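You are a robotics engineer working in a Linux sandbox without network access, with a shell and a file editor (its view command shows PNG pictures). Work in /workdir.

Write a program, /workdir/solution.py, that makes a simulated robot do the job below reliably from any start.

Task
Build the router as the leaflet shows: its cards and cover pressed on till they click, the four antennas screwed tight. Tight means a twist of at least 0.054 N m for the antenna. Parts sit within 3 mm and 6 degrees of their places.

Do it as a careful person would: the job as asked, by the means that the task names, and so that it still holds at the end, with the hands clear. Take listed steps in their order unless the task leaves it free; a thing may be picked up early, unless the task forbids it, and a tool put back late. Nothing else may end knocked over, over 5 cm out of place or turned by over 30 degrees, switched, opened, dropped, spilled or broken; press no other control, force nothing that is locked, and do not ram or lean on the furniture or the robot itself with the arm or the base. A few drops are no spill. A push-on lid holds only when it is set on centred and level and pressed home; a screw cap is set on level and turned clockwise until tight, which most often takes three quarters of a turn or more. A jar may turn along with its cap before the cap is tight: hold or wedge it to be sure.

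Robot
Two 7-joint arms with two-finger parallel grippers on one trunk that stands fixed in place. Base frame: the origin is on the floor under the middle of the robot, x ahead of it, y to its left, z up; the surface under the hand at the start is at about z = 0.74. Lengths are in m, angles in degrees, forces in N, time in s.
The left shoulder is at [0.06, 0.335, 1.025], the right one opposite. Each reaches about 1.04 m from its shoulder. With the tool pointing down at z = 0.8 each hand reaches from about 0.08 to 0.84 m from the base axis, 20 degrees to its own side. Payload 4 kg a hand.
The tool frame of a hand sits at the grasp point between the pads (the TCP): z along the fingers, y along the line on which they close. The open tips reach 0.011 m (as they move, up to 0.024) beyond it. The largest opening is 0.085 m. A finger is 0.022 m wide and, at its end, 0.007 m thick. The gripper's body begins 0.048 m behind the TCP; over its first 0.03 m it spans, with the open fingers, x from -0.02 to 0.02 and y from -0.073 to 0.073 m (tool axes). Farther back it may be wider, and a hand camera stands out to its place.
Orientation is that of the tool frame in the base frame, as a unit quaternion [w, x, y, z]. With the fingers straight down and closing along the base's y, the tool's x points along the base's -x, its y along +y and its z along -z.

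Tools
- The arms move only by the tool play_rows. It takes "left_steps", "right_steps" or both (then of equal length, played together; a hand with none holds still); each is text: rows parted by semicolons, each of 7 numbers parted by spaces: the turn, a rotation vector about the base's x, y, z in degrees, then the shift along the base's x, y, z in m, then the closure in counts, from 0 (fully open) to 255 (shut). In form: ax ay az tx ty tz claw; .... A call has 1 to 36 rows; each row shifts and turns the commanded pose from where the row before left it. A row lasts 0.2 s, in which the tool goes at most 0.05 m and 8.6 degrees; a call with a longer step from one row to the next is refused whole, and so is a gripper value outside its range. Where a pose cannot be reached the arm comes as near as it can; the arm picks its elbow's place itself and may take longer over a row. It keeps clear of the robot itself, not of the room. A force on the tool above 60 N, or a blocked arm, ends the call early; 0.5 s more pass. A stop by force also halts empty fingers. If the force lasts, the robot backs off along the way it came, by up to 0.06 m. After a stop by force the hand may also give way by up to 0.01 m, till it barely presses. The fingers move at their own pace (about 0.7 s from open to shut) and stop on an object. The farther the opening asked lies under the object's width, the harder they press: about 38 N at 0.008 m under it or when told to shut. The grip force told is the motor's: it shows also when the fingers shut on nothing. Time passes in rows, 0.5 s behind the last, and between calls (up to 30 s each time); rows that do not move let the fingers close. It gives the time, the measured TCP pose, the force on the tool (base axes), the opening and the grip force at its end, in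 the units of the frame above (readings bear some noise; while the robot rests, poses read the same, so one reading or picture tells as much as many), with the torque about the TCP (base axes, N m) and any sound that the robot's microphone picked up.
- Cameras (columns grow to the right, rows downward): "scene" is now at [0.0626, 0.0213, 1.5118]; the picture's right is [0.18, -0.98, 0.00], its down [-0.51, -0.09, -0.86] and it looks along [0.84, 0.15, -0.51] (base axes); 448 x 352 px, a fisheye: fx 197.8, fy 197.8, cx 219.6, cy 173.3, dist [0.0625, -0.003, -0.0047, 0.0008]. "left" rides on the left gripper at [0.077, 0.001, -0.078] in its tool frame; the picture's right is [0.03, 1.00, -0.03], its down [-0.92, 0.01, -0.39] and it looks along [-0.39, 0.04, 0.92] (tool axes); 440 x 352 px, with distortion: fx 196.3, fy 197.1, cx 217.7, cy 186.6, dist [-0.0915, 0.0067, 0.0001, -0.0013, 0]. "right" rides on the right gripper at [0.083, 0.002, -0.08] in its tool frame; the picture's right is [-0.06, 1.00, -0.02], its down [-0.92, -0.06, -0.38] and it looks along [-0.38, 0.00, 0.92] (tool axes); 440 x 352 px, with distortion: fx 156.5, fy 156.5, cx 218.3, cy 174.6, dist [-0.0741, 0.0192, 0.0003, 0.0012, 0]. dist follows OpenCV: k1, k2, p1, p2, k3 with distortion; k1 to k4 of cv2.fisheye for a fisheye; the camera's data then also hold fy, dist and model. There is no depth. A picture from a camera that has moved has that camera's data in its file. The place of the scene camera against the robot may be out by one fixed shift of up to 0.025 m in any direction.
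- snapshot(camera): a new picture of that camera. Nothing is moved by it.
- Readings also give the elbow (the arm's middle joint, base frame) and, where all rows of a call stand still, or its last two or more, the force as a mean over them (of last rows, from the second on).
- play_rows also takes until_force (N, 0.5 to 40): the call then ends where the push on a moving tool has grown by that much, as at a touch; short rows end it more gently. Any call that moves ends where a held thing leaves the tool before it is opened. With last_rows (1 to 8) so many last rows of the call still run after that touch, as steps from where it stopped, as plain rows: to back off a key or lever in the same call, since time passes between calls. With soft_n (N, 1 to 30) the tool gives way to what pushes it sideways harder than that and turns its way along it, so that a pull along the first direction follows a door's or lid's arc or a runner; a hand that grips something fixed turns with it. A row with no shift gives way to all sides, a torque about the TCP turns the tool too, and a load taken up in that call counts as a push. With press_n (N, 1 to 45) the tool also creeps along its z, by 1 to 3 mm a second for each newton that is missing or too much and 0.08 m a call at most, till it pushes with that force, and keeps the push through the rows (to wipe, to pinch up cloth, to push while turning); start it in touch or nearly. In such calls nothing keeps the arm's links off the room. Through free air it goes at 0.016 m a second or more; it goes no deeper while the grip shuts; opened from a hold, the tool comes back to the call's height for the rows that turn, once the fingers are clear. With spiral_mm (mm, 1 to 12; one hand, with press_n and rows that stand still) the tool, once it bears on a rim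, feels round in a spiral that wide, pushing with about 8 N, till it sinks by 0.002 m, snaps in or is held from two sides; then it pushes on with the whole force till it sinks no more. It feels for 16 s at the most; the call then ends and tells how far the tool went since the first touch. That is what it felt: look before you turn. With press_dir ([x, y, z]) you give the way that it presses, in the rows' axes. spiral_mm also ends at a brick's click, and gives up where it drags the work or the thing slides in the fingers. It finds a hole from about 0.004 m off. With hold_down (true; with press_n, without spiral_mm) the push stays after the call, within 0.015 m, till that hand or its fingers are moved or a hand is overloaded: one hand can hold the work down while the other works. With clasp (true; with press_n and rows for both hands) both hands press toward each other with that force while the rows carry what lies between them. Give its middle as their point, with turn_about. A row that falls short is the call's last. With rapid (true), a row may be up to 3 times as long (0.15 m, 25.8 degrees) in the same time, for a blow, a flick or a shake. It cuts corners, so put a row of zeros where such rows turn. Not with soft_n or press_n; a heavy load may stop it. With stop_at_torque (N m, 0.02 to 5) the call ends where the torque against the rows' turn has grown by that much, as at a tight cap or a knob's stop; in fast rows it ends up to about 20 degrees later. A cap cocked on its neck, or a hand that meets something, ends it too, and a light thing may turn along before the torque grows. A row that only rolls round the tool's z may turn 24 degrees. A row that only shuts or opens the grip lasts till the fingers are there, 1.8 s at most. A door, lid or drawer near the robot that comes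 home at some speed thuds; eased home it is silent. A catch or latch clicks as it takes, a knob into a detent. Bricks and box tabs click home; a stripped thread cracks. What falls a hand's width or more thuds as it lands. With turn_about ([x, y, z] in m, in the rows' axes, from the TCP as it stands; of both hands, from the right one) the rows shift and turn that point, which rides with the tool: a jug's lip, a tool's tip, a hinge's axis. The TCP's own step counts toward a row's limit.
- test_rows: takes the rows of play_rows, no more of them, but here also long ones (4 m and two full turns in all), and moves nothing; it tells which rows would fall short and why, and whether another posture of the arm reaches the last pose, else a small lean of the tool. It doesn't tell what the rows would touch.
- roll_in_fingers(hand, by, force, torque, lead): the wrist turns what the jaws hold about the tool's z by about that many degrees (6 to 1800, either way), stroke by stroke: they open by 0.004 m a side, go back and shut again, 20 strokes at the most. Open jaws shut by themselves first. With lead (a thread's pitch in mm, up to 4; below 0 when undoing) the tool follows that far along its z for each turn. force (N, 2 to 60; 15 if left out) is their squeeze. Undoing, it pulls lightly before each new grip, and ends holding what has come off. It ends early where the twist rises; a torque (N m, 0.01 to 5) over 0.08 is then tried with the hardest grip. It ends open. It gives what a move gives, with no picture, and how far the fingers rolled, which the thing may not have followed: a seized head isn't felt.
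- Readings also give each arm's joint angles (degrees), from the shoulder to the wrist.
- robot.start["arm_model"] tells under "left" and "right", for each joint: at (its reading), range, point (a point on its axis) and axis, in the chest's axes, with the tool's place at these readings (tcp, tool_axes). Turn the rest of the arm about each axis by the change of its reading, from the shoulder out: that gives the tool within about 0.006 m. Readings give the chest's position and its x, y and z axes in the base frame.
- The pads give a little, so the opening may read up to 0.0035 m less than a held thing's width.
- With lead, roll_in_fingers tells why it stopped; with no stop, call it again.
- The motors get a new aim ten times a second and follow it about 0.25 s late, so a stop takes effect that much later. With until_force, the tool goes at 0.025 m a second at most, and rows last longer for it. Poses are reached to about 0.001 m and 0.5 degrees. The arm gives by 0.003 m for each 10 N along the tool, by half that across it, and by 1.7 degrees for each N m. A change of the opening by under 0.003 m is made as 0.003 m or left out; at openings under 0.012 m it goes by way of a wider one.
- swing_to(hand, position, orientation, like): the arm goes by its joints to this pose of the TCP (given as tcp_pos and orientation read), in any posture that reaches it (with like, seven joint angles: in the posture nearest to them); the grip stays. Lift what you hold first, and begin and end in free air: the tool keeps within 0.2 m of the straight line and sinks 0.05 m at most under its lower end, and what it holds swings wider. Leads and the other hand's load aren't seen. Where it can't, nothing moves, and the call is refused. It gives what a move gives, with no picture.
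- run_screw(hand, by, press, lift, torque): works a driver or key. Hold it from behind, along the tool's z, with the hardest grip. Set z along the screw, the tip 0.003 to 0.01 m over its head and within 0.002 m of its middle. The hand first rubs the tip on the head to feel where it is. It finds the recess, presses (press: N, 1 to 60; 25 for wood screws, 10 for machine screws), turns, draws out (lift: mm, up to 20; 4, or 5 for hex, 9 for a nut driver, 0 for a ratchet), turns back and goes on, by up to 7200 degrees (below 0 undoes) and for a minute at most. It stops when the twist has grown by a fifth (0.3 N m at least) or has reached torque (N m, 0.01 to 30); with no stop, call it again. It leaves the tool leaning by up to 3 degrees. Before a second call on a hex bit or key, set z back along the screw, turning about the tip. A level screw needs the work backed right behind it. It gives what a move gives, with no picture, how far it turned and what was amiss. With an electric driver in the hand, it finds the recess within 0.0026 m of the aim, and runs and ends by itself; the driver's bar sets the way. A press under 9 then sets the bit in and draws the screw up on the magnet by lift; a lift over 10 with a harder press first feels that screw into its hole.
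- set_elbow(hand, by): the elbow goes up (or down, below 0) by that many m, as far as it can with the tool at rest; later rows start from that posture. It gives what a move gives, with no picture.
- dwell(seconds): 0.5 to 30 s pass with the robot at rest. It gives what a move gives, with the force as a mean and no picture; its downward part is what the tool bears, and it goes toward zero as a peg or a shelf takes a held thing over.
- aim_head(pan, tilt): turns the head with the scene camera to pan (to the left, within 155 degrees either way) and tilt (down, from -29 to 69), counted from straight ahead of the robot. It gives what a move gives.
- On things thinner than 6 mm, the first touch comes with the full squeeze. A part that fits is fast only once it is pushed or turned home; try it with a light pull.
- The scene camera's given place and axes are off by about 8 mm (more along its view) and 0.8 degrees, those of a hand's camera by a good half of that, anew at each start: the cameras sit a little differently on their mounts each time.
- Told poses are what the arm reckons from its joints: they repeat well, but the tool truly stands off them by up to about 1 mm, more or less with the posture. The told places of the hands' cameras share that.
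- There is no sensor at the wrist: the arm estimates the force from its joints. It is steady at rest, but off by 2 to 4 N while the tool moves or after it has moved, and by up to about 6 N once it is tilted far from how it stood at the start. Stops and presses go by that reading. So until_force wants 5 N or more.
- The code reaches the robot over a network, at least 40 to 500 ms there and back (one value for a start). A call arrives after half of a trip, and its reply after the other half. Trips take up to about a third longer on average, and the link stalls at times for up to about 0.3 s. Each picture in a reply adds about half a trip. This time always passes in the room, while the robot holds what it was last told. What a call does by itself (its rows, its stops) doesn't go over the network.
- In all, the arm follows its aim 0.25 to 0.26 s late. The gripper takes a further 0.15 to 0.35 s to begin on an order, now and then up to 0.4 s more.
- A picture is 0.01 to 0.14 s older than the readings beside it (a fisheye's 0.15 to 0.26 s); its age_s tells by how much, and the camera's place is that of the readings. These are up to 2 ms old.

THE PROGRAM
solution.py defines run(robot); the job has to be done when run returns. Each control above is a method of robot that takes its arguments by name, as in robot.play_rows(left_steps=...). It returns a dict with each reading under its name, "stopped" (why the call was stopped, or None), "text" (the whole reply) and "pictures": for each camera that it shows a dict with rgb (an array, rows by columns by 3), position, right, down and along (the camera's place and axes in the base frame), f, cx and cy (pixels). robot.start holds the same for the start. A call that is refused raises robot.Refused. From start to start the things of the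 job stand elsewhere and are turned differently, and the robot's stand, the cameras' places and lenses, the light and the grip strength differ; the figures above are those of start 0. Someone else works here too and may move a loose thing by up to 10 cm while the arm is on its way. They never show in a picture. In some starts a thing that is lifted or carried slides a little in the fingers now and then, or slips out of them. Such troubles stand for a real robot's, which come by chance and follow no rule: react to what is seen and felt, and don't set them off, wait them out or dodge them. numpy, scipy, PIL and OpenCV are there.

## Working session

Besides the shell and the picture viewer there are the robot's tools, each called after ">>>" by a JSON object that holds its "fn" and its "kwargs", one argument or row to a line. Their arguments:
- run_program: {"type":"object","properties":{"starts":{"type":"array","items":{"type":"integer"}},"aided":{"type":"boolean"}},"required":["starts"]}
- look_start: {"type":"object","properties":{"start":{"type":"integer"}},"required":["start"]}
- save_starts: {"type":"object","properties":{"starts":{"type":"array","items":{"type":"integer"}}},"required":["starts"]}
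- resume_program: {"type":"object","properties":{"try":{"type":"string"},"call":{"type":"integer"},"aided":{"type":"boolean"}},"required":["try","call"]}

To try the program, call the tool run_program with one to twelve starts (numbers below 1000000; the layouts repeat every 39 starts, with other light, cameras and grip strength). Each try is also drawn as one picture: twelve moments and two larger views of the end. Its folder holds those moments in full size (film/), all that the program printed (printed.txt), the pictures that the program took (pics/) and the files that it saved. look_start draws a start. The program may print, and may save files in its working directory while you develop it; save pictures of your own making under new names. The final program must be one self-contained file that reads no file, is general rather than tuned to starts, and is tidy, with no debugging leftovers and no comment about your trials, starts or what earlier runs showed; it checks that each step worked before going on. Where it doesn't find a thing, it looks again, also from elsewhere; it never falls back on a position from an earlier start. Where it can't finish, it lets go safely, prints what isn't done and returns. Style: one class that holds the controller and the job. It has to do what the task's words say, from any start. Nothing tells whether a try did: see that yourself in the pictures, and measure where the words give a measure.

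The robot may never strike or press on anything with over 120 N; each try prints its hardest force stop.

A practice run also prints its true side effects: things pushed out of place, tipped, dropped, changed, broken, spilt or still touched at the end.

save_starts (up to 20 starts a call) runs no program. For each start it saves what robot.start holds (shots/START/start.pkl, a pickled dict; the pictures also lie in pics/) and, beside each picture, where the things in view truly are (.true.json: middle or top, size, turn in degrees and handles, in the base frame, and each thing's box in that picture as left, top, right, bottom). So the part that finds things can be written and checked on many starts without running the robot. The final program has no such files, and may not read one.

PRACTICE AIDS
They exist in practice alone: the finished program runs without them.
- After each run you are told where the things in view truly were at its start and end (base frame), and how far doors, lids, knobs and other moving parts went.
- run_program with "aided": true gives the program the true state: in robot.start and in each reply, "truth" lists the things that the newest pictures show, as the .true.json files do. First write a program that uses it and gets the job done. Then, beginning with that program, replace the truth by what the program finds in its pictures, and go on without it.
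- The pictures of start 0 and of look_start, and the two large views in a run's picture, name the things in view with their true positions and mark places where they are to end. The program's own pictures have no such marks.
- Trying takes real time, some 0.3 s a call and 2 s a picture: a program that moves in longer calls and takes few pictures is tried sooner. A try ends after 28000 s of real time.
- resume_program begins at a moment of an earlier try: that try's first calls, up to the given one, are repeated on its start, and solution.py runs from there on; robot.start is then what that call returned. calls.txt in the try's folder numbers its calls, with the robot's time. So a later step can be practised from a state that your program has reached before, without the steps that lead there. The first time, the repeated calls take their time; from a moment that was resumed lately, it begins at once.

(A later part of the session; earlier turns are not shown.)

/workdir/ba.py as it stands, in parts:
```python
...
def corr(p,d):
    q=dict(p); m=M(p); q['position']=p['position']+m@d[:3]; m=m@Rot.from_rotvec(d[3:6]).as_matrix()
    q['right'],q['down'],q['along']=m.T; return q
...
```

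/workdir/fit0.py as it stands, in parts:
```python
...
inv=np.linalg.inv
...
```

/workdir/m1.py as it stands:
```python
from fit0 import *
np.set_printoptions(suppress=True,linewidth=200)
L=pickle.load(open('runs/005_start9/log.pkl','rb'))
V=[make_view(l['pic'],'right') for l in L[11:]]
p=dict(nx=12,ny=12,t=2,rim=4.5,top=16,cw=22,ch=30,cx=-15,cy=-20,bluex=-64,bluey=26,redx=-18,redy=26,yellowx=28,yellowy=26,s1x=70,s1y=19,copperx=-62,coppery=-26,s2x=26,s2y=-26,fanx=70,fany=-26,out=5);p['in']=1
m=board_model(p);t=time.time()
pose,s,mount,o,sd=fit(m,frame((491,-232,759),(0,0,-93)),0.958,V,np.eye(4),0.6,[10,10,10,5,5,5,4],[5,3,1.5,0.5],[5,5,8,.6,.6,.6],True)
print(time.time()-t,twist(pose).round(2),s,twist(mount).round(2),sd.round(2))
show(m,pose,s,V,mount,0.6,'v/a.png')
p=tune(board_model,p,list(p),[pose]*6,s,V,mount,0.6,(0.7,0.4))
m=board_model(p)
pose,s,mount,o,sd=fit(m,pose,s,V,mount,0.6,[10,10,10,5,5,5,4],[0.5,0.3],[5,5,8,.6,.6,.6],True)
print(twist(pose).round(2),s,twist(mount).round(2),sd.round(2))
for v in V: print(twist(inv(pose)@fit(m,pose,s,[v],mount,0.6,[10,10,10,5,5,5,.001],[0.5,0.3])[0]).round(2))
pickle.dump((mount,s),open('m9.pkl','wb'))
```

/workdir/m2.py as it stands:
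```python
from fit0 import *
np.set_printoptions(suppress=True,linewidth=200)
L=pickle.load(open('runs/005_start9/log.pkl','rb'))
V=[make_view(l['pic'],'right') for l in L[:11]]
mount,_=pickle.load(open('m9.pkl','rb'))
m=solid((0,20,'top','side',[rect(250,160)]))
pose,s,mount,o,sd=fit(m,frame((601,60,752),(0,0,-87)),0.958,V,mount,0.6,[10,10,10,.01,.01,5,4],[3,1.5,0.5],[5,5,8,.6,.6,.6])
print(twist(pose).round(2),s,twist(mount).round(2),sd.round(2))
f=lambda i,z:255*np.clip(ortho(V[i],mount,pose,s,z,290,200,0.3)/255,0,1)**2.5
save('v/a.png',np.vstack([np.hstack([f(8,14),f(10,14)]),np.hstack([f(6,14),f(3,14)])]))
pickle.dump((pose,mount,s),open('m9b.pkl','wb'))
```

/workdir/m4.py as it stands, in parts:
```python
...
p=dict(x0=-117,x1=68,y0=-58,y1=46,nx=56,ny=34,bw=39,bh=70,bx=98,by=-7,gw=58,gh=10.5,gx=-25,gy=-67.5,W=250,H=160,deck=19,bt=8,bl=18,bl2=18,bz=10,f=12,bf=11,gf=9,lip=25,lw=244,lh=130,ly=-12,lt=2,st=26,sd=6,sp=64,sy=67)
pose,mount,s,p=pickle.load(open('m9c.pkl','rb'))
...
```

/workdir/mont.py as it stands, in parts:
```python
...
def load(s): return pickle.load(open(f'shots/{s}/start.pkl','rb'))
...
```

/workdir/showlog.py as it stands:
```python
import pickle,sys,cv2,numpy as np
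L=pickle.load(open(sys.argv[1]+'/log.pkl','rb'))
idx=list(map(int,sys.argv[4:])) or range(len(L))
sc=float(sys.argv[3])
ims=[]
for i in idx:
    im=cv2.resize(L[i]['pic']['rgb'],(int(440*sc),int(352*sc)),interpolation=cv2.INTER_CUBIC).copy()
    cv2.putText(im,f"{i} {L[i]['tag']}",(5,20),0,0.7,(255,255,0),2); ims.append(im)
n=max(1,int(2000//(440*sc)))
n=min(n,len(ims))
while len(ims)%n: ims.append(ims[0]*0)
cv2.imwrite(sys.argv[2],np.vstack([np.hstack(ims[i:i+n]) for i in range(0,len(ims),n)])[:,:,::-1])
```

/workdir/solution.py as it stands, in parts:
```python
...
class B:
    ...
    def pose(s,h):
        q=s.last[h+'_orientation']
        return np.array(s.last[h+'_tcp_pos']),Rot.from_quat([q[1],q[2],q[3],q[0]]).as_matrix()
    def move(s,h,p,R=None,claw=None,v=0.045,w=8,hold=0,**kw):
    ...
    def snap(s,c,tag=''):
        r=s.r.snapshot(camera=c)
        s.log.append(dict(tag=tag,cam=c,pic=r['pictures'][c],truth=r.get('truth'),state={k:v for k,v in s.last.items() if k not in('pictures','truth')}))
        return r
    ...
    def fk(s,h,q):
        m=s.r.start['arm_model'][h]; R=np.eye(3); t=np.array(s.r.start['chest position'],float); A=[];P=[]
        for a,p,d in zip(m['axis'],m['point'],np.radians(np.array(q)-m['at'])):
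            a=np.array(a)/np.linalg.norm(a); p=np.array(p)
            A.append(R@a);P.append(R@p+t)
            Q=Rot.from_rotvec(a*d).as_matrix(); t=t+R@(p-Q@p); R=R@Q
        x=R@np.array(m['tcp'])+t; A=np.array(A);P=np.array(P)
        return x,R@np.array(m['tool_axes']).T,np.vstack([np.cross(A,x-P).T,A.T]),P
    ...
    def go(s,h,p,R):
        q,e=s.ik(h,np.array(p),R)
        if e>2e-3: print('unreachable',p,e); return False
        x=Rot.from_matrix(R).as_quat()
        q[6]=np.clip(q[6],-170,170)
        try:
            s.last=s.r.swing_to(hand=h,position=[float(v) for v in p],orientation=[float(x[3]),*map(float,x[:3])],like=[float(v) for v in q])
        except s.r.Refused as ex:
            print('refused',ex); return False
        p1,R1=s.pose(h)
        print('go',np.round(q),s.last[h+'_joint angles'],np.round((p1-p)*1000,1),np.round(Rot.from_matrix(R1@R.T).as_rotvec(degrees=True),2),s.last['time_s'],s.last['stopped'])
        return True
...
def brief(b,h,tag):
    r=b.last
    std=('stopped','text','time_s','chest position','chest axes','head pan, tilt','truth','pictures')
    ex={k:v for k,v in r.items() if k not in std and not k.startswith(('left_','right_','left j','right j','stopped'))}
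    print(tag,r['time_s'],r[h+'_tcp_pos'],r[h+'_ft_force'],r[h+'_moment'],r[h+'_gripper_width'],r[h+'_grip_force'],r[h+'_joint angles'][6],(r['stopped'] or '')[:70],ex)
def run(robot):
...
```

View /workdir/runs/008_start9/film.png

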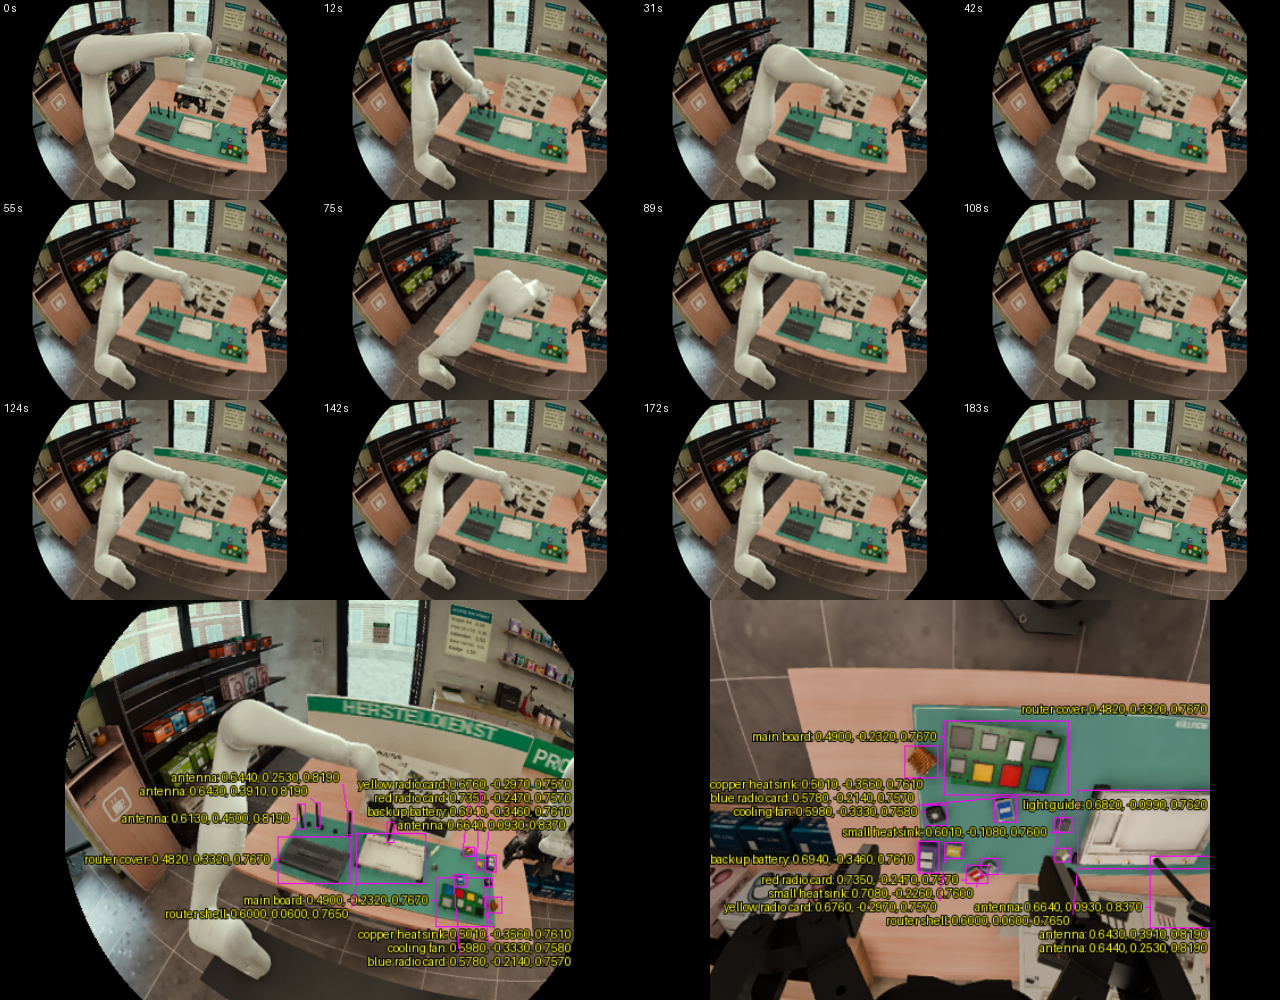

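```bash
cd /workdir && python3 -c "
import pickle
for r in ('004_start5','006_start9'):
  L=pickle.load(open('runs/'+r+'/log.pkl','rb'))
  S={}
  for l in L:
    for t in l['truth'] or []: S[t['name']]=t
  for n,t in S.items():
    if not any(k in n for k in ('card','sink','fan','batt','guide')): print(t)
"; python3 showlog.py runs/004_start5 v/a.png 2.2
```

```text
{'name': 'main board', 'centre': [0.416, -0.317, 0.768], 'size': [0.169, 0.095, 0.015], 'yaw': 87.0, 'tilt': 4, 'foot_top_z': [0.754, 0.782]}
{'name': 'router cover', 'centre': [0.43, 0.322, 0.771], 'size': [0.234, 0.127, 0.029], 'yaw': -86.0, 'tilt': 0, 'foot_top_z': [0.757, 0.786]}
{'name': 'antenna', 'centre': [0.593, 0.254, 0.822], 'size': [0.012, 0.012, 0.131], 'yaw': -84.0, 'tilt': 0, 'foot_top_z': [0.757, 0.888]}
{'name': 'router leaflet', 'centre': [0.847, 0.07, 0.874], 'size': [0.394, 0.181, 0.249], 'yaw': -78.0, 'tilt': 0, 'foot_top_z': [0.749, 0.998]}
{'name': 'main board', 'centre': [0.491, -0.232, 0.767], 'size': [0.173, 0.098, 0.015], 'yaw': -93.0, 'tilt': 0, 'foot_top_z': [0.759, 0.774]}
{'name': 'router cover', 'centre': [0.482, 0.332, 0.767], 'size': [0.239, 0.13, 0.03], 'yaw': -89.0, 'tilt': 0, 'foot_top_z': [0.752, 0.782]}
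{'name': 'antenna', 'centre': [0.644, 0.253, 0.819], 'size': [0.012, 0.012, 0.134], 'yaw': -87.0, 'tilt': 0, 'foot_top_z': [0.752, 0.886]}
{'name': 'teal router board', 'centre': [0.563, 0.058, 0.755], 'size': [0.843, 0.326, 0.021], 'yaw': -87.0, 'tilt': 0, 'foot_top_z': [0.745, 0.766]}
{'name': 'router shell', 'centre': [0.601, 0.06, 0.765], 'size': [0.239, 0.153, 0.025], 'yaw': -87.0, 'tilt': 0, 'foot_top_z': [0.752, 0.777]}
```

View /workdir/v/a.png

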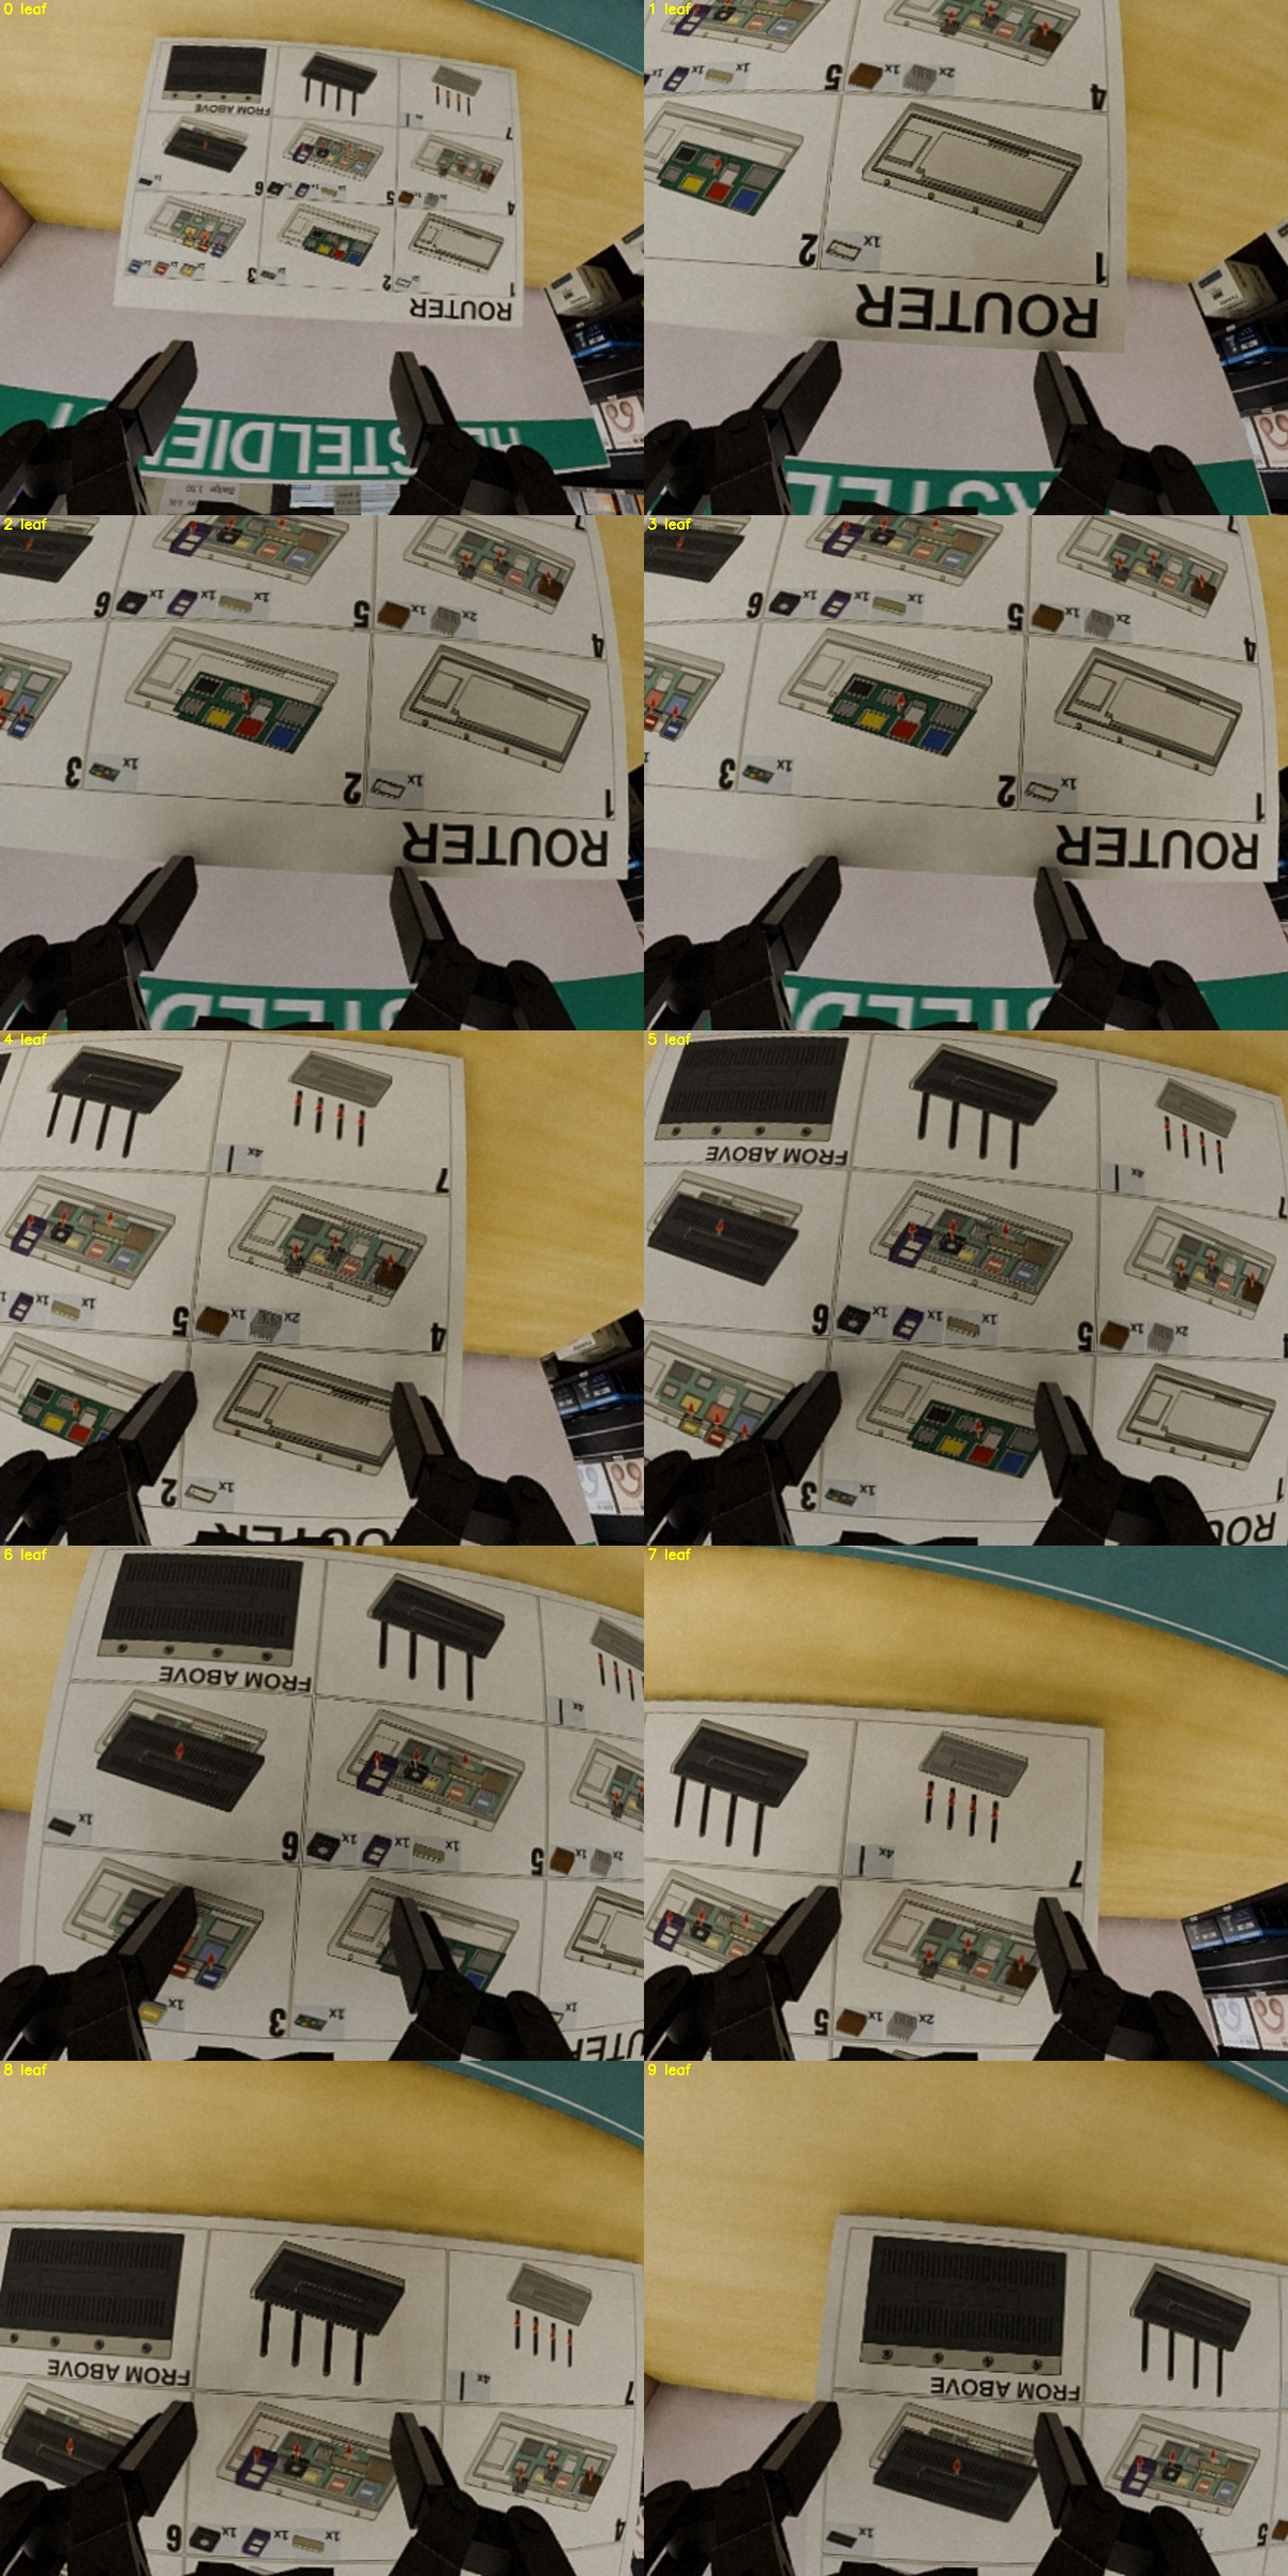

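```bash
cd /workdir && mkdir -p old && mv m1.py m2.py m4.py ba.py m9.pkl m9c.pkl old/ 
cat > src/a_geo.py <<'E'
"""Builds the router that the leaflet shows. Lengths are in mm, angles in degrees, forces in N."""
import itertools
import math
from types import SimpleNamespace as Record

import cv2
import numpy as np
from numpy.linalg import inv, norm
from scipy.sparse import csr_matrix
from scipy.spatial.transform import Rotation


# ---------------------------------------------------------------- geometry

def frame(shift=(0, 0, 0), turn=(0, 0, 0)):
    """A pose as a 4 x 4 matrix, from a position and a rotation vector."""
    pose = np.eye(4)
    pose[:3, :3] = cv2.Rodrigues(np.radians(np.array(turn, float)))[0]
    pose[:3, 3] = shift
    return pose


def spin(angle):
    return frame(turn=(0, 0, angle))


def nod(angle):
    return frame(turn=(0, angle, 0))


def raised(pose, height):
    return frame((0, 0, height)) @ pose


def placed(pose, position):
    return frame(position - pose[:3, 3]) @ pose


def twist(pose):
    """Position and rotation vector of a pose, as six numbers."""
    return np.r_[pose[:3, 3], Rotation.from_matrix(pose[:3, :3]).as_rotvec(degrees=True)]


def step_between(start, end):
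    """Shift and turn from one pose to another, in the base's axes."""
    return np.r_[end[:3, 3] - start[:3, 3], twist(end @ inv(start))[3:]]


def carry(pose, points):
    return np.asarray(points, float) @ pose[:3, :3].T + pose[:3, 3]


def heading(vector):
    return math.degrees(math.atan2(vector[1], vector[0]))


def tilt(pose):
    return math.degrees(math.acos(np.clip(pose[2, 2], -1, 1)))


def bend(start, end):
    """The shortest rotation that takes one unit vector to another, as a rotation vector."""
    axis = np.cross(start, end)
    return axis / (norm(axis) + 1e-12) * math.degrees(math.atan2(norm(axis), np.dot(start, end)))


def fingertip(opening):
    """How far the fingertips reach beyond the TCP."""
    return math.sqrt(57.15 ** 2 - (opening / 2 - 5.1) ** 2) - 32.2


HANDS = {"right": -1, "left": 1}
UP = np.array([0.0, 0.0, 1.0])
DOWN = nod(180)
WIDE = 85.0
E
cat > dev_survey.py <<'E'

import pickle, time
class Dev:
    def __init__(self, robot):
        self.robot = robot
        self.now = robot.start
        self.aim = {hand: self.pose(hand) for hand in HANDS}
        self.opening = {hand: WIDE for hand in HANDS}
        self.log = []
        self.bracket = {}
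        for hand in HANDS:
            pic = robot.start['pictures'][hand]
            T = np.eye(4); T[:3] = np.c_[pic['right'], pic['down'], pic['along'], np.array(pic['position'])*1000]
            self.bracket[hand] = inv(self.pose(hand)) @ T

    def pose(self, hand):
        w, x, y, z = self.now[hand + "_orientation"]
        return frame(np.array(self.now[hand + "_tcp_pos"]) * 1000, Rotation.from_quat([x, y, z, w]).as_rotvec(degrees=True))

    def shoulder(self, hand):
        return (np.array(self.robot.start["arm_model"][hand]["point"][1]) + self.robot.start["chest position"]) * 1000

    def posture(self, hand, pose):
        upper, fore, wrist = 421, 314, 309.5
        arm = carry(pose, (0, 0, -wrist)) - self.shoulder(hand)
        span = norm(arm)
        if not 280 < span < 722:
            return None
        elbow = math.acos((span ** 2 - upper ** 2 - fore ** 2) / (2 * upper * fore))
        pitch = math.acos(arm[2] / span) - math.atan2(fore * math.sin(elbow), upper + fore * math.cos(elbow))
        pitch, elbow = math.degrees(pitch), math.degrees(elbow)
        rest = inv(spin(heading(arm)) @ nod(pitch + elbow)) @ pose
        side = HANDS[hand]
        return np.array([-side * heading(arm), pitch, 0, elbow, side * heading(rest[:2, 2]), tilt(rest), -side * heading(rest[2, :2])])

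    def play(self, hand, poses, **options):
        claw = round(255 * (1 - self.opening[hand] / WIDE))
        for first in range(0, len(poses), 36):
            rows = []
            for pose in poses[first:first + 36]:
                step = step_between(self.aim[hand], pose)
                rows.append("%.4f %.4f %.4f %.6f %.6f %.6f %d" % (*step[3:], *step[:3] / 1000, claw))
                self.aim[hand] = pose
            self.now = self.robot.play_rows(**{hand + "_steps": ";".join(rows)}, **options)
            if self.now["stopped"]:
                self.aim[hand] = self.pose(hand)
                return False
        return True

    def swing(self, hand, pose):
        x, y, z, w = Rotation.from_matrix(pose[:3, :3]).as_quat().tolist()
        self.now = self.robot.swing_to(hand=hand, position=(pose[:3, 3] / 1000).tolist(), orientation=[w, x, y, z], like=self.posture(hand, pose).tolist())
        self.aim[hand] = pose

    def route(self, hand, start, end, pace=40):
        ends = []
        for pose in (start, end):
            lean = bend(-UP, pose[:3, 2])
            outward = heading(pose[:3, 3] - self.shoulder(hand))
            roll = heading((spin(-outward) @ frame(turn=-lean) @ pose)[:, 0])
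            ends.append(np.r_[pose[:3, 3], lean, outward + roll])
        way = ends[1] - ends[0]
        count = math.ceil(max(norm(way[:3]) / pace, (norm(way[3:6]) + abs(way[6])) / 8.4, 0.5))
        return [frame(p[:3], p[3:6]) @ spin(p[6] + 180) @ DOWN for p in np.linspace(*ends, count + 1)[1:]]

    def vantage(self, hand, point, distance, outward=0, across=0, roll=0):
        facing = spin(heading(point - self.shoulder(hand)))
        for more in range(0, 60, 3):
            sight = facing @ frame(turn=(across, -outward - more, 0))
            pose = sight @ spin(180 + roll) @ nod(13) @ DOWN
            pose = placed(pose, point + sight[:3, 2] * distance - carry(pose, self.bracket[hand][:3, 3]))
            if self.posture(hand, pose) is not None:
                return pose

    def snap(self, cam, tag):
        r = self.robot.snapshot(camera=cam)
        self.log.append(dict(tag=tag, cam=cam, pic=r['pictures'][cam], truth=r.get('truth'), state={k: v for k, v in self.now.items() if k not in ('pictures', 'truth', 'arm_model')}))
        return r

    def look(self, hand, tag, *a, **k):
        pose = self.vantage(hand, np.array(a[0], float), *a[1:], **k)
        if pose is None: print('no vantage', tag); return
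        q = self.posture(hand, pose)
        self.play(hand, self.route(hand, self.aim[hand], pose) + [pose] * 2)
        e = step_between(pose, self.pose(hand))
        print(tag, self.now['time_s'], q.round(), np.round(self.now[hand + '_joint angles']), round(norm(e[:3]), 1), round(norm(e[3:]), 1), self.now['stopped'], file=self.out)
        return self.snap(hand, tag)

def run(robot):
    t0 = time.time()
    d = Dev(robot); d.out = open('moves.txt', 'w')
    np.set_printoptions(suppress=True, linewidth=200)
    park = {h: frame((400, 420 * s, 1050)) @ spin(180) @ DOWN for h, s in HANDS.items()}
    for h in HANDS: d.swing(h, park[h])
    d.now = robot.aim_head(pan=0, tilt=50)
    T = d.snap('scene', 'all')['truth']
    T += d.look('right', 'find', (620, 0, 750), 400)['truth']
    get = lambda n: [t for t in T if n in t['name']]
    sh = get('shell')[0]
    S = frame(np.r_[sh['centre'][:2], sh['foot_top_z'][0]] * 1000) @ spin(sh['yaw'])
    for h in HANDS:
        for a in ((280, 0, 0, 0), (230, 10, 0, 90), (230, 15, -30, 30), (210, 35, 0, 0), (230, 15, 30, -30), (230, 10, 0, -90), (180, -12, 0, 0)):
            if h == 'left' and a[2] < 0: a = (300,) + a[1:]
            d.look(h, 'cal', carry(S, (0, 0, 20)), *a)
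        for lean in range(0, 50, 5):
            P = spin(heading(S[:3, 3] - d.shoulder(h)) + 180) @ nod(lean) @ DOWN
            P = placed(P, carry(S, (-25, -10, 24)) - carry(P, (-11, 0, fingertip(0))))
            if d.posture(h, raised(P, 30)) is not None: break
        d.opening[h] = 0
        d.play(h, d.route(h, d.aim[h], raised(P, 30)) + d.route(h, raised(P, 30), P, 10) + [P] * 2)
        d.play(h, d.route(h, P, raised(P, -20), 1), until_force=5)
        d.snap(h, 'touch')
        print('touch', h, lean, carry(inv(S) @ d.pose(h), (-11, 0, fingertip(0))).round(1), d.now[h + '_ft_force'], sh['size'])
        d.play(h, d.route(h, d.aim[h], raised(P, 60), 20))
        d.opening[h] = WIDE
        d.look(h, 'up', carry(S, (0, 0, 0)), 340)
        if h == 'right':
            for x, y in ((250, 70), (420, 70), (420, -120), (250, -120), (50, -150)):
                T += d.look(h, 'sweep', carry(S, (x, y, 0)), 260)['truth']
            seen = []
            for t in T:
                if any(k in t['name'] for k in ('card', 'sink', 'fan', 'batt', 'guide', 'main')) and all(norm(np.subtract(t['centre'], u['centre'])) > 0.005 for u in seen): seen.append(t)
            for t in sorted(seen, key=lambda t: t['centre'][1]):
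                d.look(h, 'top ' + t['name'], np.array(t['centre']) * 1000, 190 if 'main' in t['name'] else 150)
        else:
            d.look(h, 'cover', carry(S, (-280, -110, 0)), 340)
            d.look(h, 'cover', carry(S, (-280, -110, 20)), 240, 35)
            d.look(h, 'ant', carry(S, (-280, 50, 70)), 290, 45)
            d.look(h, 'ant', carry(S, (-280, 50, 70)), 290, 35, 25)
            d.look(h, 'ant', carry(S, (-280, 50, 70)), 290, 35, -25)
            d.look(h, 'ant', carry(S, (-280, 50, 70)), 290, 0)
            d.look(h, 'leaf', carry(S, (0, 290, 130)), 250, 45)
        P = placed(d.aim[h], np.r_[d.aim[h][:2, 3] - [40, 0], max(d.aim[h][2, 3], 950)])
        d.play(h, d.route(h, d.aim[h], P) + d.route(h, P, park[h]))
    d.snap('scene', 'all')
    pickle.dump(d.log, open('log.pkl', 'wb')); d.out.close()
    print('wall', time.time() - t0, d.now['time_s'])
E
cat src/a_geo.py dev_survey.py > solution.py
cat > t2.py <<'E'
from solution import *
d=pickle.load(open('shots/9/start.pkl','rb'))
D=Dev(Record(start=d))
np.set_printoptions(suppress=True,linewidth=200)
for r,h in (('006_start9','right'),('008_start9','left')):
  for l in pickle.load(open(f'runs/{r}/log.pkl','rb'))[:6]:
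    D.now=l['state']; print(D.posture(h,D.pose(h)).round() if D.posture(h,D.pose(h)) is not None else None,l['state'][h+'_joint angles'])
    P=D.pose(h); assert np.allclose(D.route(h,D.aim[h],P)[-1],P,atol=1e-6)
E
python3 t2.py
```

```text
[-16.  29.   0. 134. -84.  12. 119.] [-19.0, 28.7, -2.0, 133.9, -83.9, 11.5, 119.6]
[ -2.  37.   0. 106.  17.  34.  98.] [-3.3, 37.0, -1.3, 106.3, 18.1, 34.1, 97.5]
[ -9.  35.   0. 117. -41.  14.  67.] [-9.0, 34.3, 0.6, 117.5, -42.9, 14.4, 69.8]
[  1.  46.   0.  85.  13.  46. 100.] [1.4, 45.9, 1.4, 85.6, 11.6, 45.8, 101.3]
[ -9.  42.   0.  98. -24.  24.  49.] [-9.8, 42.1, -0.8, 98.4, -23.2, 23.5, 49.4]
[ -0.  58.   0.  59.  11.  60. 105.] [-1.6, 57.3, -1.6, 59.9, 12.2, 59.8, 104.6]
[ 13.  40.   0.  85. -34.  37.  67.] [-10.4, 46.8, -40.8, 84.1, 17.3, 33.6, 28.5]
[ 13.  40.   0.  85. -34.  37.  67.] [-10.1, 46.7, -39.9, 84.0, 15.6, 33.6, 30.0]
[ 13.  40.   0.  86. -35.  36.  67.] [-9.9, 46.4, -39.3, 84.5, 15.0, 32.8, 30.4]
[ 13.  40.   0.  86. -35.  36.  67.] [-9.5, 46.1, -38.6, 84.6, 14.2, 32.6, 30.9]
[ 13.  40.   0.  85. -34.  37.  67.] [-9.3, 46.2, -38.3, 83.9, 13.2, 33.5, 31.8]
[ 13.  40.   0.  85. -35.  37.  67.] [-9.8, 46.3, -38.9, 84.1, 13.5, 33.2, 31.6]
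```

>>> {"fn": "run_program", "kwargs": {
  "starts": [0,14,9],
  "aided": true
}}

```text
start 0: the program crashed; ended at 20 s after 6 calls; force stops 0; side effects: none; picture: runs/009_start0/film.png
truly, at the start (base frame, m): main board middle [0.517, -0.246, 0.76], turned -96.0 degrees; copper heat sink middle [0.763, -0.149, 0.755], turned 64.0 degrees; small heat sink middle [0.669, -0.172, 0.754], turned -71.0 degrees; small heat sink middle [0.619, -0.167, 0.754], turned -113.0 degrees; cooling fan middle [0.624, -0.293, 0.753], turned 164.0 degrees; backup battery middle [0.569, -0.395, 0.748], turned -179.0 degrees; light guide middle [0.819, -0.201, 0.749], turned -74.0 degrees; blue radio card middle [0.784, -0.302, 0.751], turned 2.0 degrees; red radio card middle [0.806, -0.372, 0.744], turned -63.0 degrees; yellow radio card middle [0.714, -0.321, 0.751], turned 145.0 degrees; router cover middle [0.602, 0.322, 0.761], turned -95.0 degrees; antenna middle [0.759, 0.402, 0.812], turned -69.0 degrees; antenna middle [0.759, 0.273, 0.812], turned -144.0 degrees; antenna middle [0.75, 0.23, 0.812], turned -93.0 degrees; teal router board middle [0.653, 0.05, 0.75], turned -93.0 degrees; router shell middle [0.69, 0.049, 0.759], turned -93.0 degrees
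truly, at the end (base frame, m): main board middle [0.517, -0.246, 0.76], turned -96.0 degrees; copper heat sink middle [0.763, -0.149, 0.755], turned 64.0 degrees; small heat sink middle [0.669, -0.172, 0.754], turned -71.0 degrees; small heat sink middle [0.619, -0.167, 0.754], turned -113.0 degrees; cooling fan middle [0.624, -0.293, 0.753], turned 164.0 degrees; backup battery middle [0.569, -0.395, 0.748], turned -179.0 degrees; light guide middle [0.819, -0.201, 0.749], turned -74.0 degrees; blue radio card middle [0.784, -0.302, 0.751], turned 2.0 degrees; red radio card middle [0.806, -0.372, 0.744], turned -63.0 degrees; yellow radio card middle [0.714, -0.321, 0.751], turned 145.0 degrees; router cover middle [0.602, 0.322, 0.761], turned -95.0 degrees; antenna middle [0.759, 0.402, 0.812], turned -69.0 degrees; antenna middle [0.739, 0.36, 0.812], turned 148.0 degrees; antenna middle [0.759, 0.273, 0.812], turned -144.0 degrees; antenna middle [0.75, 0.23, 0.812], turned -93.0 degrees; teal router board middle [0.653, 0.05, 0.75], turned -93.0 degrees
Traceback (most recent call last):
  File "solution.py", line 174, in run
    sh = get('shell')[0]
         ~~~~~~~~~~~~^^^
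IndexError: list index out of range

start 14: the program crashed; ended at 19 s after 6 calls; force stops 0; side effects: none; picture: runs/009_start14/film.png
truly, at the start (base frame, m): main board middle [0.573, -0.175, 0.769], turned 79.0 degrees; copper heat sink middle [0.744, -0.066, 0.764], turned 47.0 degrees; small heat sink middle [0.769, -0.211, 0.762], turned -145.0 degrees; small heat sink middle [0.875, -0.28, 0.755], turned -39.0 degrees; cooling fan middle [0.716, -0.269, 0.761], turned -89.0 degrees; backup battery middle [0.777, -0.266, 0.764], turned 92.0 degrees; light guide middle [0.688, -0.228, 0.765], turned -21.0 degrees; blue radio card middle [0.504, 0.047, 0.757], turned -60.0 degrees; red radio card middle [0.684, -0.068, 0.759], turned 27.0 degrees; yellow radio card middle [0.746, -0.166, 0.759], turned 65.0 degrees; router cover middle [0.594, 0.382, 0.77], turned -89.0 degrees; antenna middle [0.731, 0.385, 0.822], turned -168.0 degrees; antenna middle [0.755, 0.304, 0.822], turned -87.0 degrees; teal router board middle [0.675, 0.111, 0.758], turned -87.0 degrees; router shell middle [0.713, 0.113, 0.768], turned -87.0 degrees
truly, at the end (base frame, m): main board middle [0.573, -0.175, 0.769], turned 79.0 degrees; copper heat sink middle [0.744, -0.066, 0.764], turned 47.0 degrees; small heat sink middle [0.769, -0.211, 0.762], turned -145.0 degrees; small heat sink middle [0.875, -0.28, 0.755], turned -39.0 degrees; cooling fan middle [0.716, -0.269, 0.761], turned -89.0 degrees; backup battery middle [0.777, -0.266, 0.764], turned 92.0 degrees; light guide middle [0.688, -0.228, 0.765], turned -21.0 degrees; blue radio card middle [0.504, 0.047, 0.757], turned -60.0 degrees; red radio card middle [0.684, -0.068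, 0.759], turned 27.0 degrees; yellow radio card middle [0.746, -0.166, 0.759], turned 65.0 degrees; router cover middle [0.594, 0.382, 0.77], turned -89.0 degrees; antenna middle [0.759, 0.466, 0.822], turned 10.0 degrees; antenna middle [0.734, 0.433, 0.822], turned -170.0 degrees; antenna middle [0.731, 0.385, 0.822], turned -168.0 degrees; antenna middle [0.755, 0.304, 0.822], turned -87.0 degrees; teal router board middle [0.675, 0.111, 0.758], turned -87.0 degrees
Traceback (most recent call last):
  File "solution.py", line 174, in run
    sh = get('shell')[0]
         ~~~~~~~~~~~~^^^
IndexError: list index out of range

start 9: the program ran to its end; ended at 165 s after 93 calls; force stops 0; side effects: none; picture: runs/009_start9/film.png
truly, at the start (base frame, m): main board middle [0.491, -0.232, 0.767], turned -93.0 degrees; copper heat sink middle [0.501, -0.356, 0.761], turned -129.0 degrees; small heat sink middle [0.601, -0.108, 0.76], turned 89.0 degrees; small heat sink middle [0.708, -0.226, 0.76], turned -41.0 degrees; cooling fan middle [0.598, -0.333, 0.758], turned -67.0 degrees; backup battery middle [0.694, -0.346, 0.761], turned -92.0 degrees; light guide middle [0.682, -0.099, 0.762], turned 151.0 degrees; blue radio card middle [0.578, -0.214, 0.757], turned 109.0 degrees; red radio card middle [0.735, -0.247, 0.757], turned -46.0 degrees; yellow radio card middle [0.676, -0.297, 0.757], turned 84.0 degrees; router cover middle [0.482, 0.332, 0.767], turned -89.0 degrees; antenna middle [0.613, 0.45, 0.819], turned -20.0 degrees; antenna middle [0.643, 0.391, 0.819], turned 86.0 degrees; antenna middle [0.622, 0.294, 0.819], turned -77.0 degrees; antenna middle [0.644, 0.253, 0.819], turned -87.0 degrees; teal router board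 middle [0.563, 0.058, 0.755], turned -87.0 degrees
truly, at the end (base frame, m): main board middle [0.491, -0.232, 0.767], turned -93.0 degrees; copper heat sink middle [0.501, -0.356, 0.761], turned -129.0 degrees; small heat sink middle [0.601, -0.108, 0.76], turned 89.0 degrees; small heat sink middle [0.708, -0.226, 0.76], turned -41.0 degrees; cooling fan middle [0.598, -0.333, 0.758], turned -67.0 degrees; backup battery middle [0.694, -0.346, 0.761], turned -92.0 degrees; light guide middle [0.682, -0.099, 0.762], turned 151.0 degrees; blue radio card middle [0.578, -0.214, 0.757], turned 109.0 degrees; red radio card middle [0.735, -0.247, 0.757], turned -46.0 degrees; yellow radio card middle [0.676, -0.297, 0.757], turned 84.0 degrees; router cover middle [0.482, 0.332, 0.767], turned -89.0 degrees; antenna middle [0.613, 0.45, 0.819], turned -20.0 degrees; antenna middle [0.643, 0.391, 0.819], turned 86.0 degrees; antenna middle [0.622, 0.294, 0.819], turned -77.0 degrees; antenna middle [0.644, 0.253, 0.819], turned -87.0 degrees
touch right 0 [ 97.8 -36.8  51.4] [-1.1, -1.1, -1.9] [0.239, 0.153, 0.025]
touch left 0 [-37.6 -67.6 137.3] [2.4, 1.4, 3.0] [0.239, 0.153, 0.025]
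wall 144.03727006912231 164.5
```

```bash
cd /workdir && ls runs && cat runs/*_start14/moves.txt
```

```text
002_start0
003_start5
004_start5
005_start9
006_start9
007_start9
008_start9
009_start0
009_start14
009_start9
find 19.2 [31. 30.  0. 66. -0. 71.  0.] [ 22.  31. -16.  67.  10.  71.  -6.] 0.9 0.1 None
```

```bash
cd /workdir && cat runs/009_start9/moves.txt; sed -n 18,30p runs/009_start9/calls.txt | cut -c1-250
```

```text
find 19.7 [30. 30.  0. 66. -0. 71.  0.] [ 21.  30. -17.  67.  10.  71.  -6.] 0.8 0.2 None
cal 22.1 [36. 35.  0. 75. -0. 57.  0.] [ 26.  36. -17.  76.  12.  57.  -8.] 0.6 0.1 None
cal 26.2 [ 23.  49.   0.  60. -16.  66. 110.] [  5.  55. -44.  60.  22.  66.  88.] 0.9 0.2 None
cal 30.2 [ 54.  36.   0.  98.  52.  38. -25.] [ 58.  36.   7. 100.  48.  35. -22.] 1.2 0.2 None
cal 33.6 [  35.   40.    0.  131. -179.   38.  180.] [ 69.  49.  48. 133.  32. -50. -47.] 1.9 0.3 None
cal 37.0 [ 17.  36.   0.  99. -53.  38.  26.] [  38.   39.   33.  101.  108.  -54. -141.] 2.5 0.2 None
cal 39.8 [  49.   48.    0.   62.   16.   65. -110.] [  69.   57.   78.   94.  100.  -74. -175.] 79.6 41.9 None
cal 44.0 [36. 51.  0. 59. -0. 69.  0.] [  36.   74.   60.   28.  123. -115. -123.] 80.2 41.9 None
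up 55.3 [36. 34.  0. 70. -0. 63.  0.] [  29.   41.   18.   58.  161.  -95. -123.] 120.1 41.4 None
sweep 58.4 [13. 34.  0. 85. -0. 48.  0.] [   7.   48.   23.   61.  157.  -87. -116.] 119.9 41.5 None
sweep 60.8 [-2. 33.  0. 87. -0. 47.  0.] [  -8.   52.   27.   54.  153.  -91. -116.] 120.0 41.4 None
sweep 63.4 [ -5.  12.   0. 122.  -0.  34.   1.] [  -7.   30.   31.   97.  160.  -72. -104.] 118.8 41.5 None
sweep 65.8 [ 17.  13.   0. 120.  -0.  34.   1.] [  10.   25.   23.  104.  164.  -67. -108.] 118.9 41.4 None
sweep 68.3 [ 40.  20.   0. 109.  -0.  38.   1.] [  31.   26.   13.  101.  167.  -67. -116.] 118.9 41.5 None
top copper heat sink 71.7 [ -3.  25.   0. 130.  -1.  12.   1.] [-10.  39.  26. 104. 154. -56. -98.] 119.2 41.4 None
top backup battery 74.3 [-1. 42.  0. 93. -0. 33.  0.] [  -8.   57.   24.   61.  153.  -78. -114.] 119.1 41.0 None
top cooling fan 76.6 [ -0.  33.   0. 112.  -0.  21.   1.] [  -6.   47.   24.   86.  154.  -65. -106.] 118.7 41.1 None
top yellow radio card 78.8 [ 3. 40.  0. 97. -0. 30.  1.] [  -3.   54.   24.   69.  153.  -74. -112.] 118.5 41.5 None
top red radio card 80.8 [ 7. 47.  0. 82. -0. 38.  0.] [  -0.   61.   22.   52.  154.  -82. -118.] 118.5 41.4 None
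top main board 83.9 [ 13.  18.   0. 127.  -0.  22.   1.] [   5.   30.   24.  108.  160.  -59. -103.] 118.9 41.3 None
top small heat sink 86.7 [ 9. 44.  0. 88. -0. 35.  0.] [   2.   57.   22.   61.  154.  -78. -115.] 118.7 41.3 None
top blue radio card 89.1 [ 12.  33.   0. 114.  -0.  20.   1.] [   6.   44.   22.   94.  156.  -61. -105.] 119.1 41.5 None
top small heat sink 91.4 [ 22.  37.   0. 103.  -0.  27.   1.] [  15.   46.   19.   86.  158.  -64. -111.] 119.0 41.2 None
top light guide 93.5 [20. 45.  0. 86. -0. 37.  0.] [  13.   55.   19.   66.  157.  -75. -116.] 119.2 41.4 None
cal 100.9 [27. 28.  0. 90.  0. 50. -0.] [ 18.  28. -12.  89.   8.  50.  -6.] 0.9 0.2 None
cal 105.1 [  41.   40.    0.   78.   18.   56. -114.] [  51.   40.   19.   79.    2.   55. -102.] 0.2 0.3 None
cal 109.1 [  1.  25.   0. 107. -49.  44.  28.] [-24.  30. -34. 106. -26.  35.   9.] 0.3 0.2 None
cal 112.4 [ 27.  93.   0. 138. 180. 132. 180.] [-29.  75. -55. 145.  -1. -68.  43.] 76.5 28.9 None
cal 117.0 [ 48.  31.   0. 111.  60.  35. -37.] [  17.   45.  -50.   80. -122.  -87.  143.] 75.6 28.4 None
cal 120.3 [ 13.  40.   0.  79. -18.  56. 114.] [   3.   71.  -99.   71.  -90. -117.  175.] 69.5 59.0 None
cal 123.9 [27. 43.  0. 78.  0. 58. -0.] [  28.   64.   -2.   28. -175. -118.  158.] 75.0 36.3 None
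up 134.8 [27. 25.  0. 85.  0. 56. -0.] [  20.   41.  -26.   48. -162. -109.  147.] 90.6 34.9 None
cover 137.8 [  0.   1.   0. 118.   0.  48.  -0.] [ -15.   12.  -20.   92. -173.  -92.  153.] 90.8 34.8 None
cover 142.0 [180. 123.   0. 137.   4.  10. 176.] [   7.  -14.    2.  145. -164.  -26.  140.] 199.4 68.8 None
ant 144.4 [ -0. 117.   0. 136. 178. 171. 178.] [   9.   -4.    7.  133. -164.  -21.  141.] 199.7 68.8 None
ant 147.2 [ 55. 102.   0. 137.  98. 109. 140.] [  18.   10.  -15.  118. -135.  -58.   87.] 199.7 68.8 None
ant 152.6 [ -56.  102.    0.  137.  -98.  110. -140.] [ -81.   66. -117.  118. -120.  -71.  121.] 199.3 68.7 None
ant 156.3 [-1. 21.  0. 89.  0. 57. -0.] [ -20.   39.  -36.   47. -165. -117.  155.] 123.4 36.3 None
leaf 159.5 [  17.   38.    0.  103.  180.   20. -180.] [ -15.   41.  -58.   71. -141.  -60.  142.] 123.6 36.5 None
18 40.0 s snapshot
19 44.0 s play_rows
20 44.3 s snapshot
21 46.0 s play_rows
22 50.8 s play_rows
23 51.0 s snapshot
24 52.9 s play_rows
25 55.3 s play_rows
26 55.6 s snapshot
27 58.4 s play_rows
28 58.7 s snapshot
29 60.8 s play_rows
30 61.1 s snapshot
```

```bash
cd /workdir && python3 - <<'E'
s=open('dev_survey.py').read()
s=s.replace("""        return np.array([-side * heading(arm), pitch, 0, elbow, side * heading(rest[:2, 2]), tilt(rest), -side * heading(rest[2, :2])])
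""","""        joints = np.array([-side * heading(arm), pitch, 0, elbow, side * heading(rest[:2, 2]), tilt(rest), -side * heading(rest[2, :2])])
        return joints if rest[0, 2] > 0.3 and joints[5] < 110 and abs(joints[6]) < 145 else None
""")
s=s.replace("for more in range(0, 60, 3):","for more in sorted(range(-60, 60, 3), key=abs):")
s=s.replace("""            if self.now["stopped"]:""","""            if self.now["stopped"] or norm(step_between(self.aim[hand], self.pose(hand))) > 6:""")
s=s.replace("""    sh = get('shell')[0]
    S = frame(np.r_[sh['centre'][:2], sh['foot_top_z'][0]] * 1000) @ spin(sh['yaw'])
""","""    sh = get('teal')[0]
    S = frame(np.r_[sh['centre'][:2], get('cover')[0]['foot_top_z'][0]] * 1000) @ spin(sh['yaw']) @ frame((0, 38, 0))
""")
s=s.replace("(230, 15, -30, 30), (210, 35, 0, 0), (230, 15, 30, -30), (230, 10, 0, -90), (180, -12, 0, 0))","(220, 10, -35, 30), (200, 30, 0, 0), (220, 10, 35, -30), (230, 10, 0, -90), (190, -20, 0, 0))")
s=s.replace("print('touch', h, lean,","print('touch', h, lean, d.now['stopped'] is not None,")
s=s.replace("250, 45)\n","250, 45); print([t for l in d.log for t in l['truth'] if 'leaf' in t['name']][:1])\n")
open('dev_survey.py','w').write(s)
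E
cat src/a_geo.py dev_survey.py > solution.py
```

```text
(no output)
```

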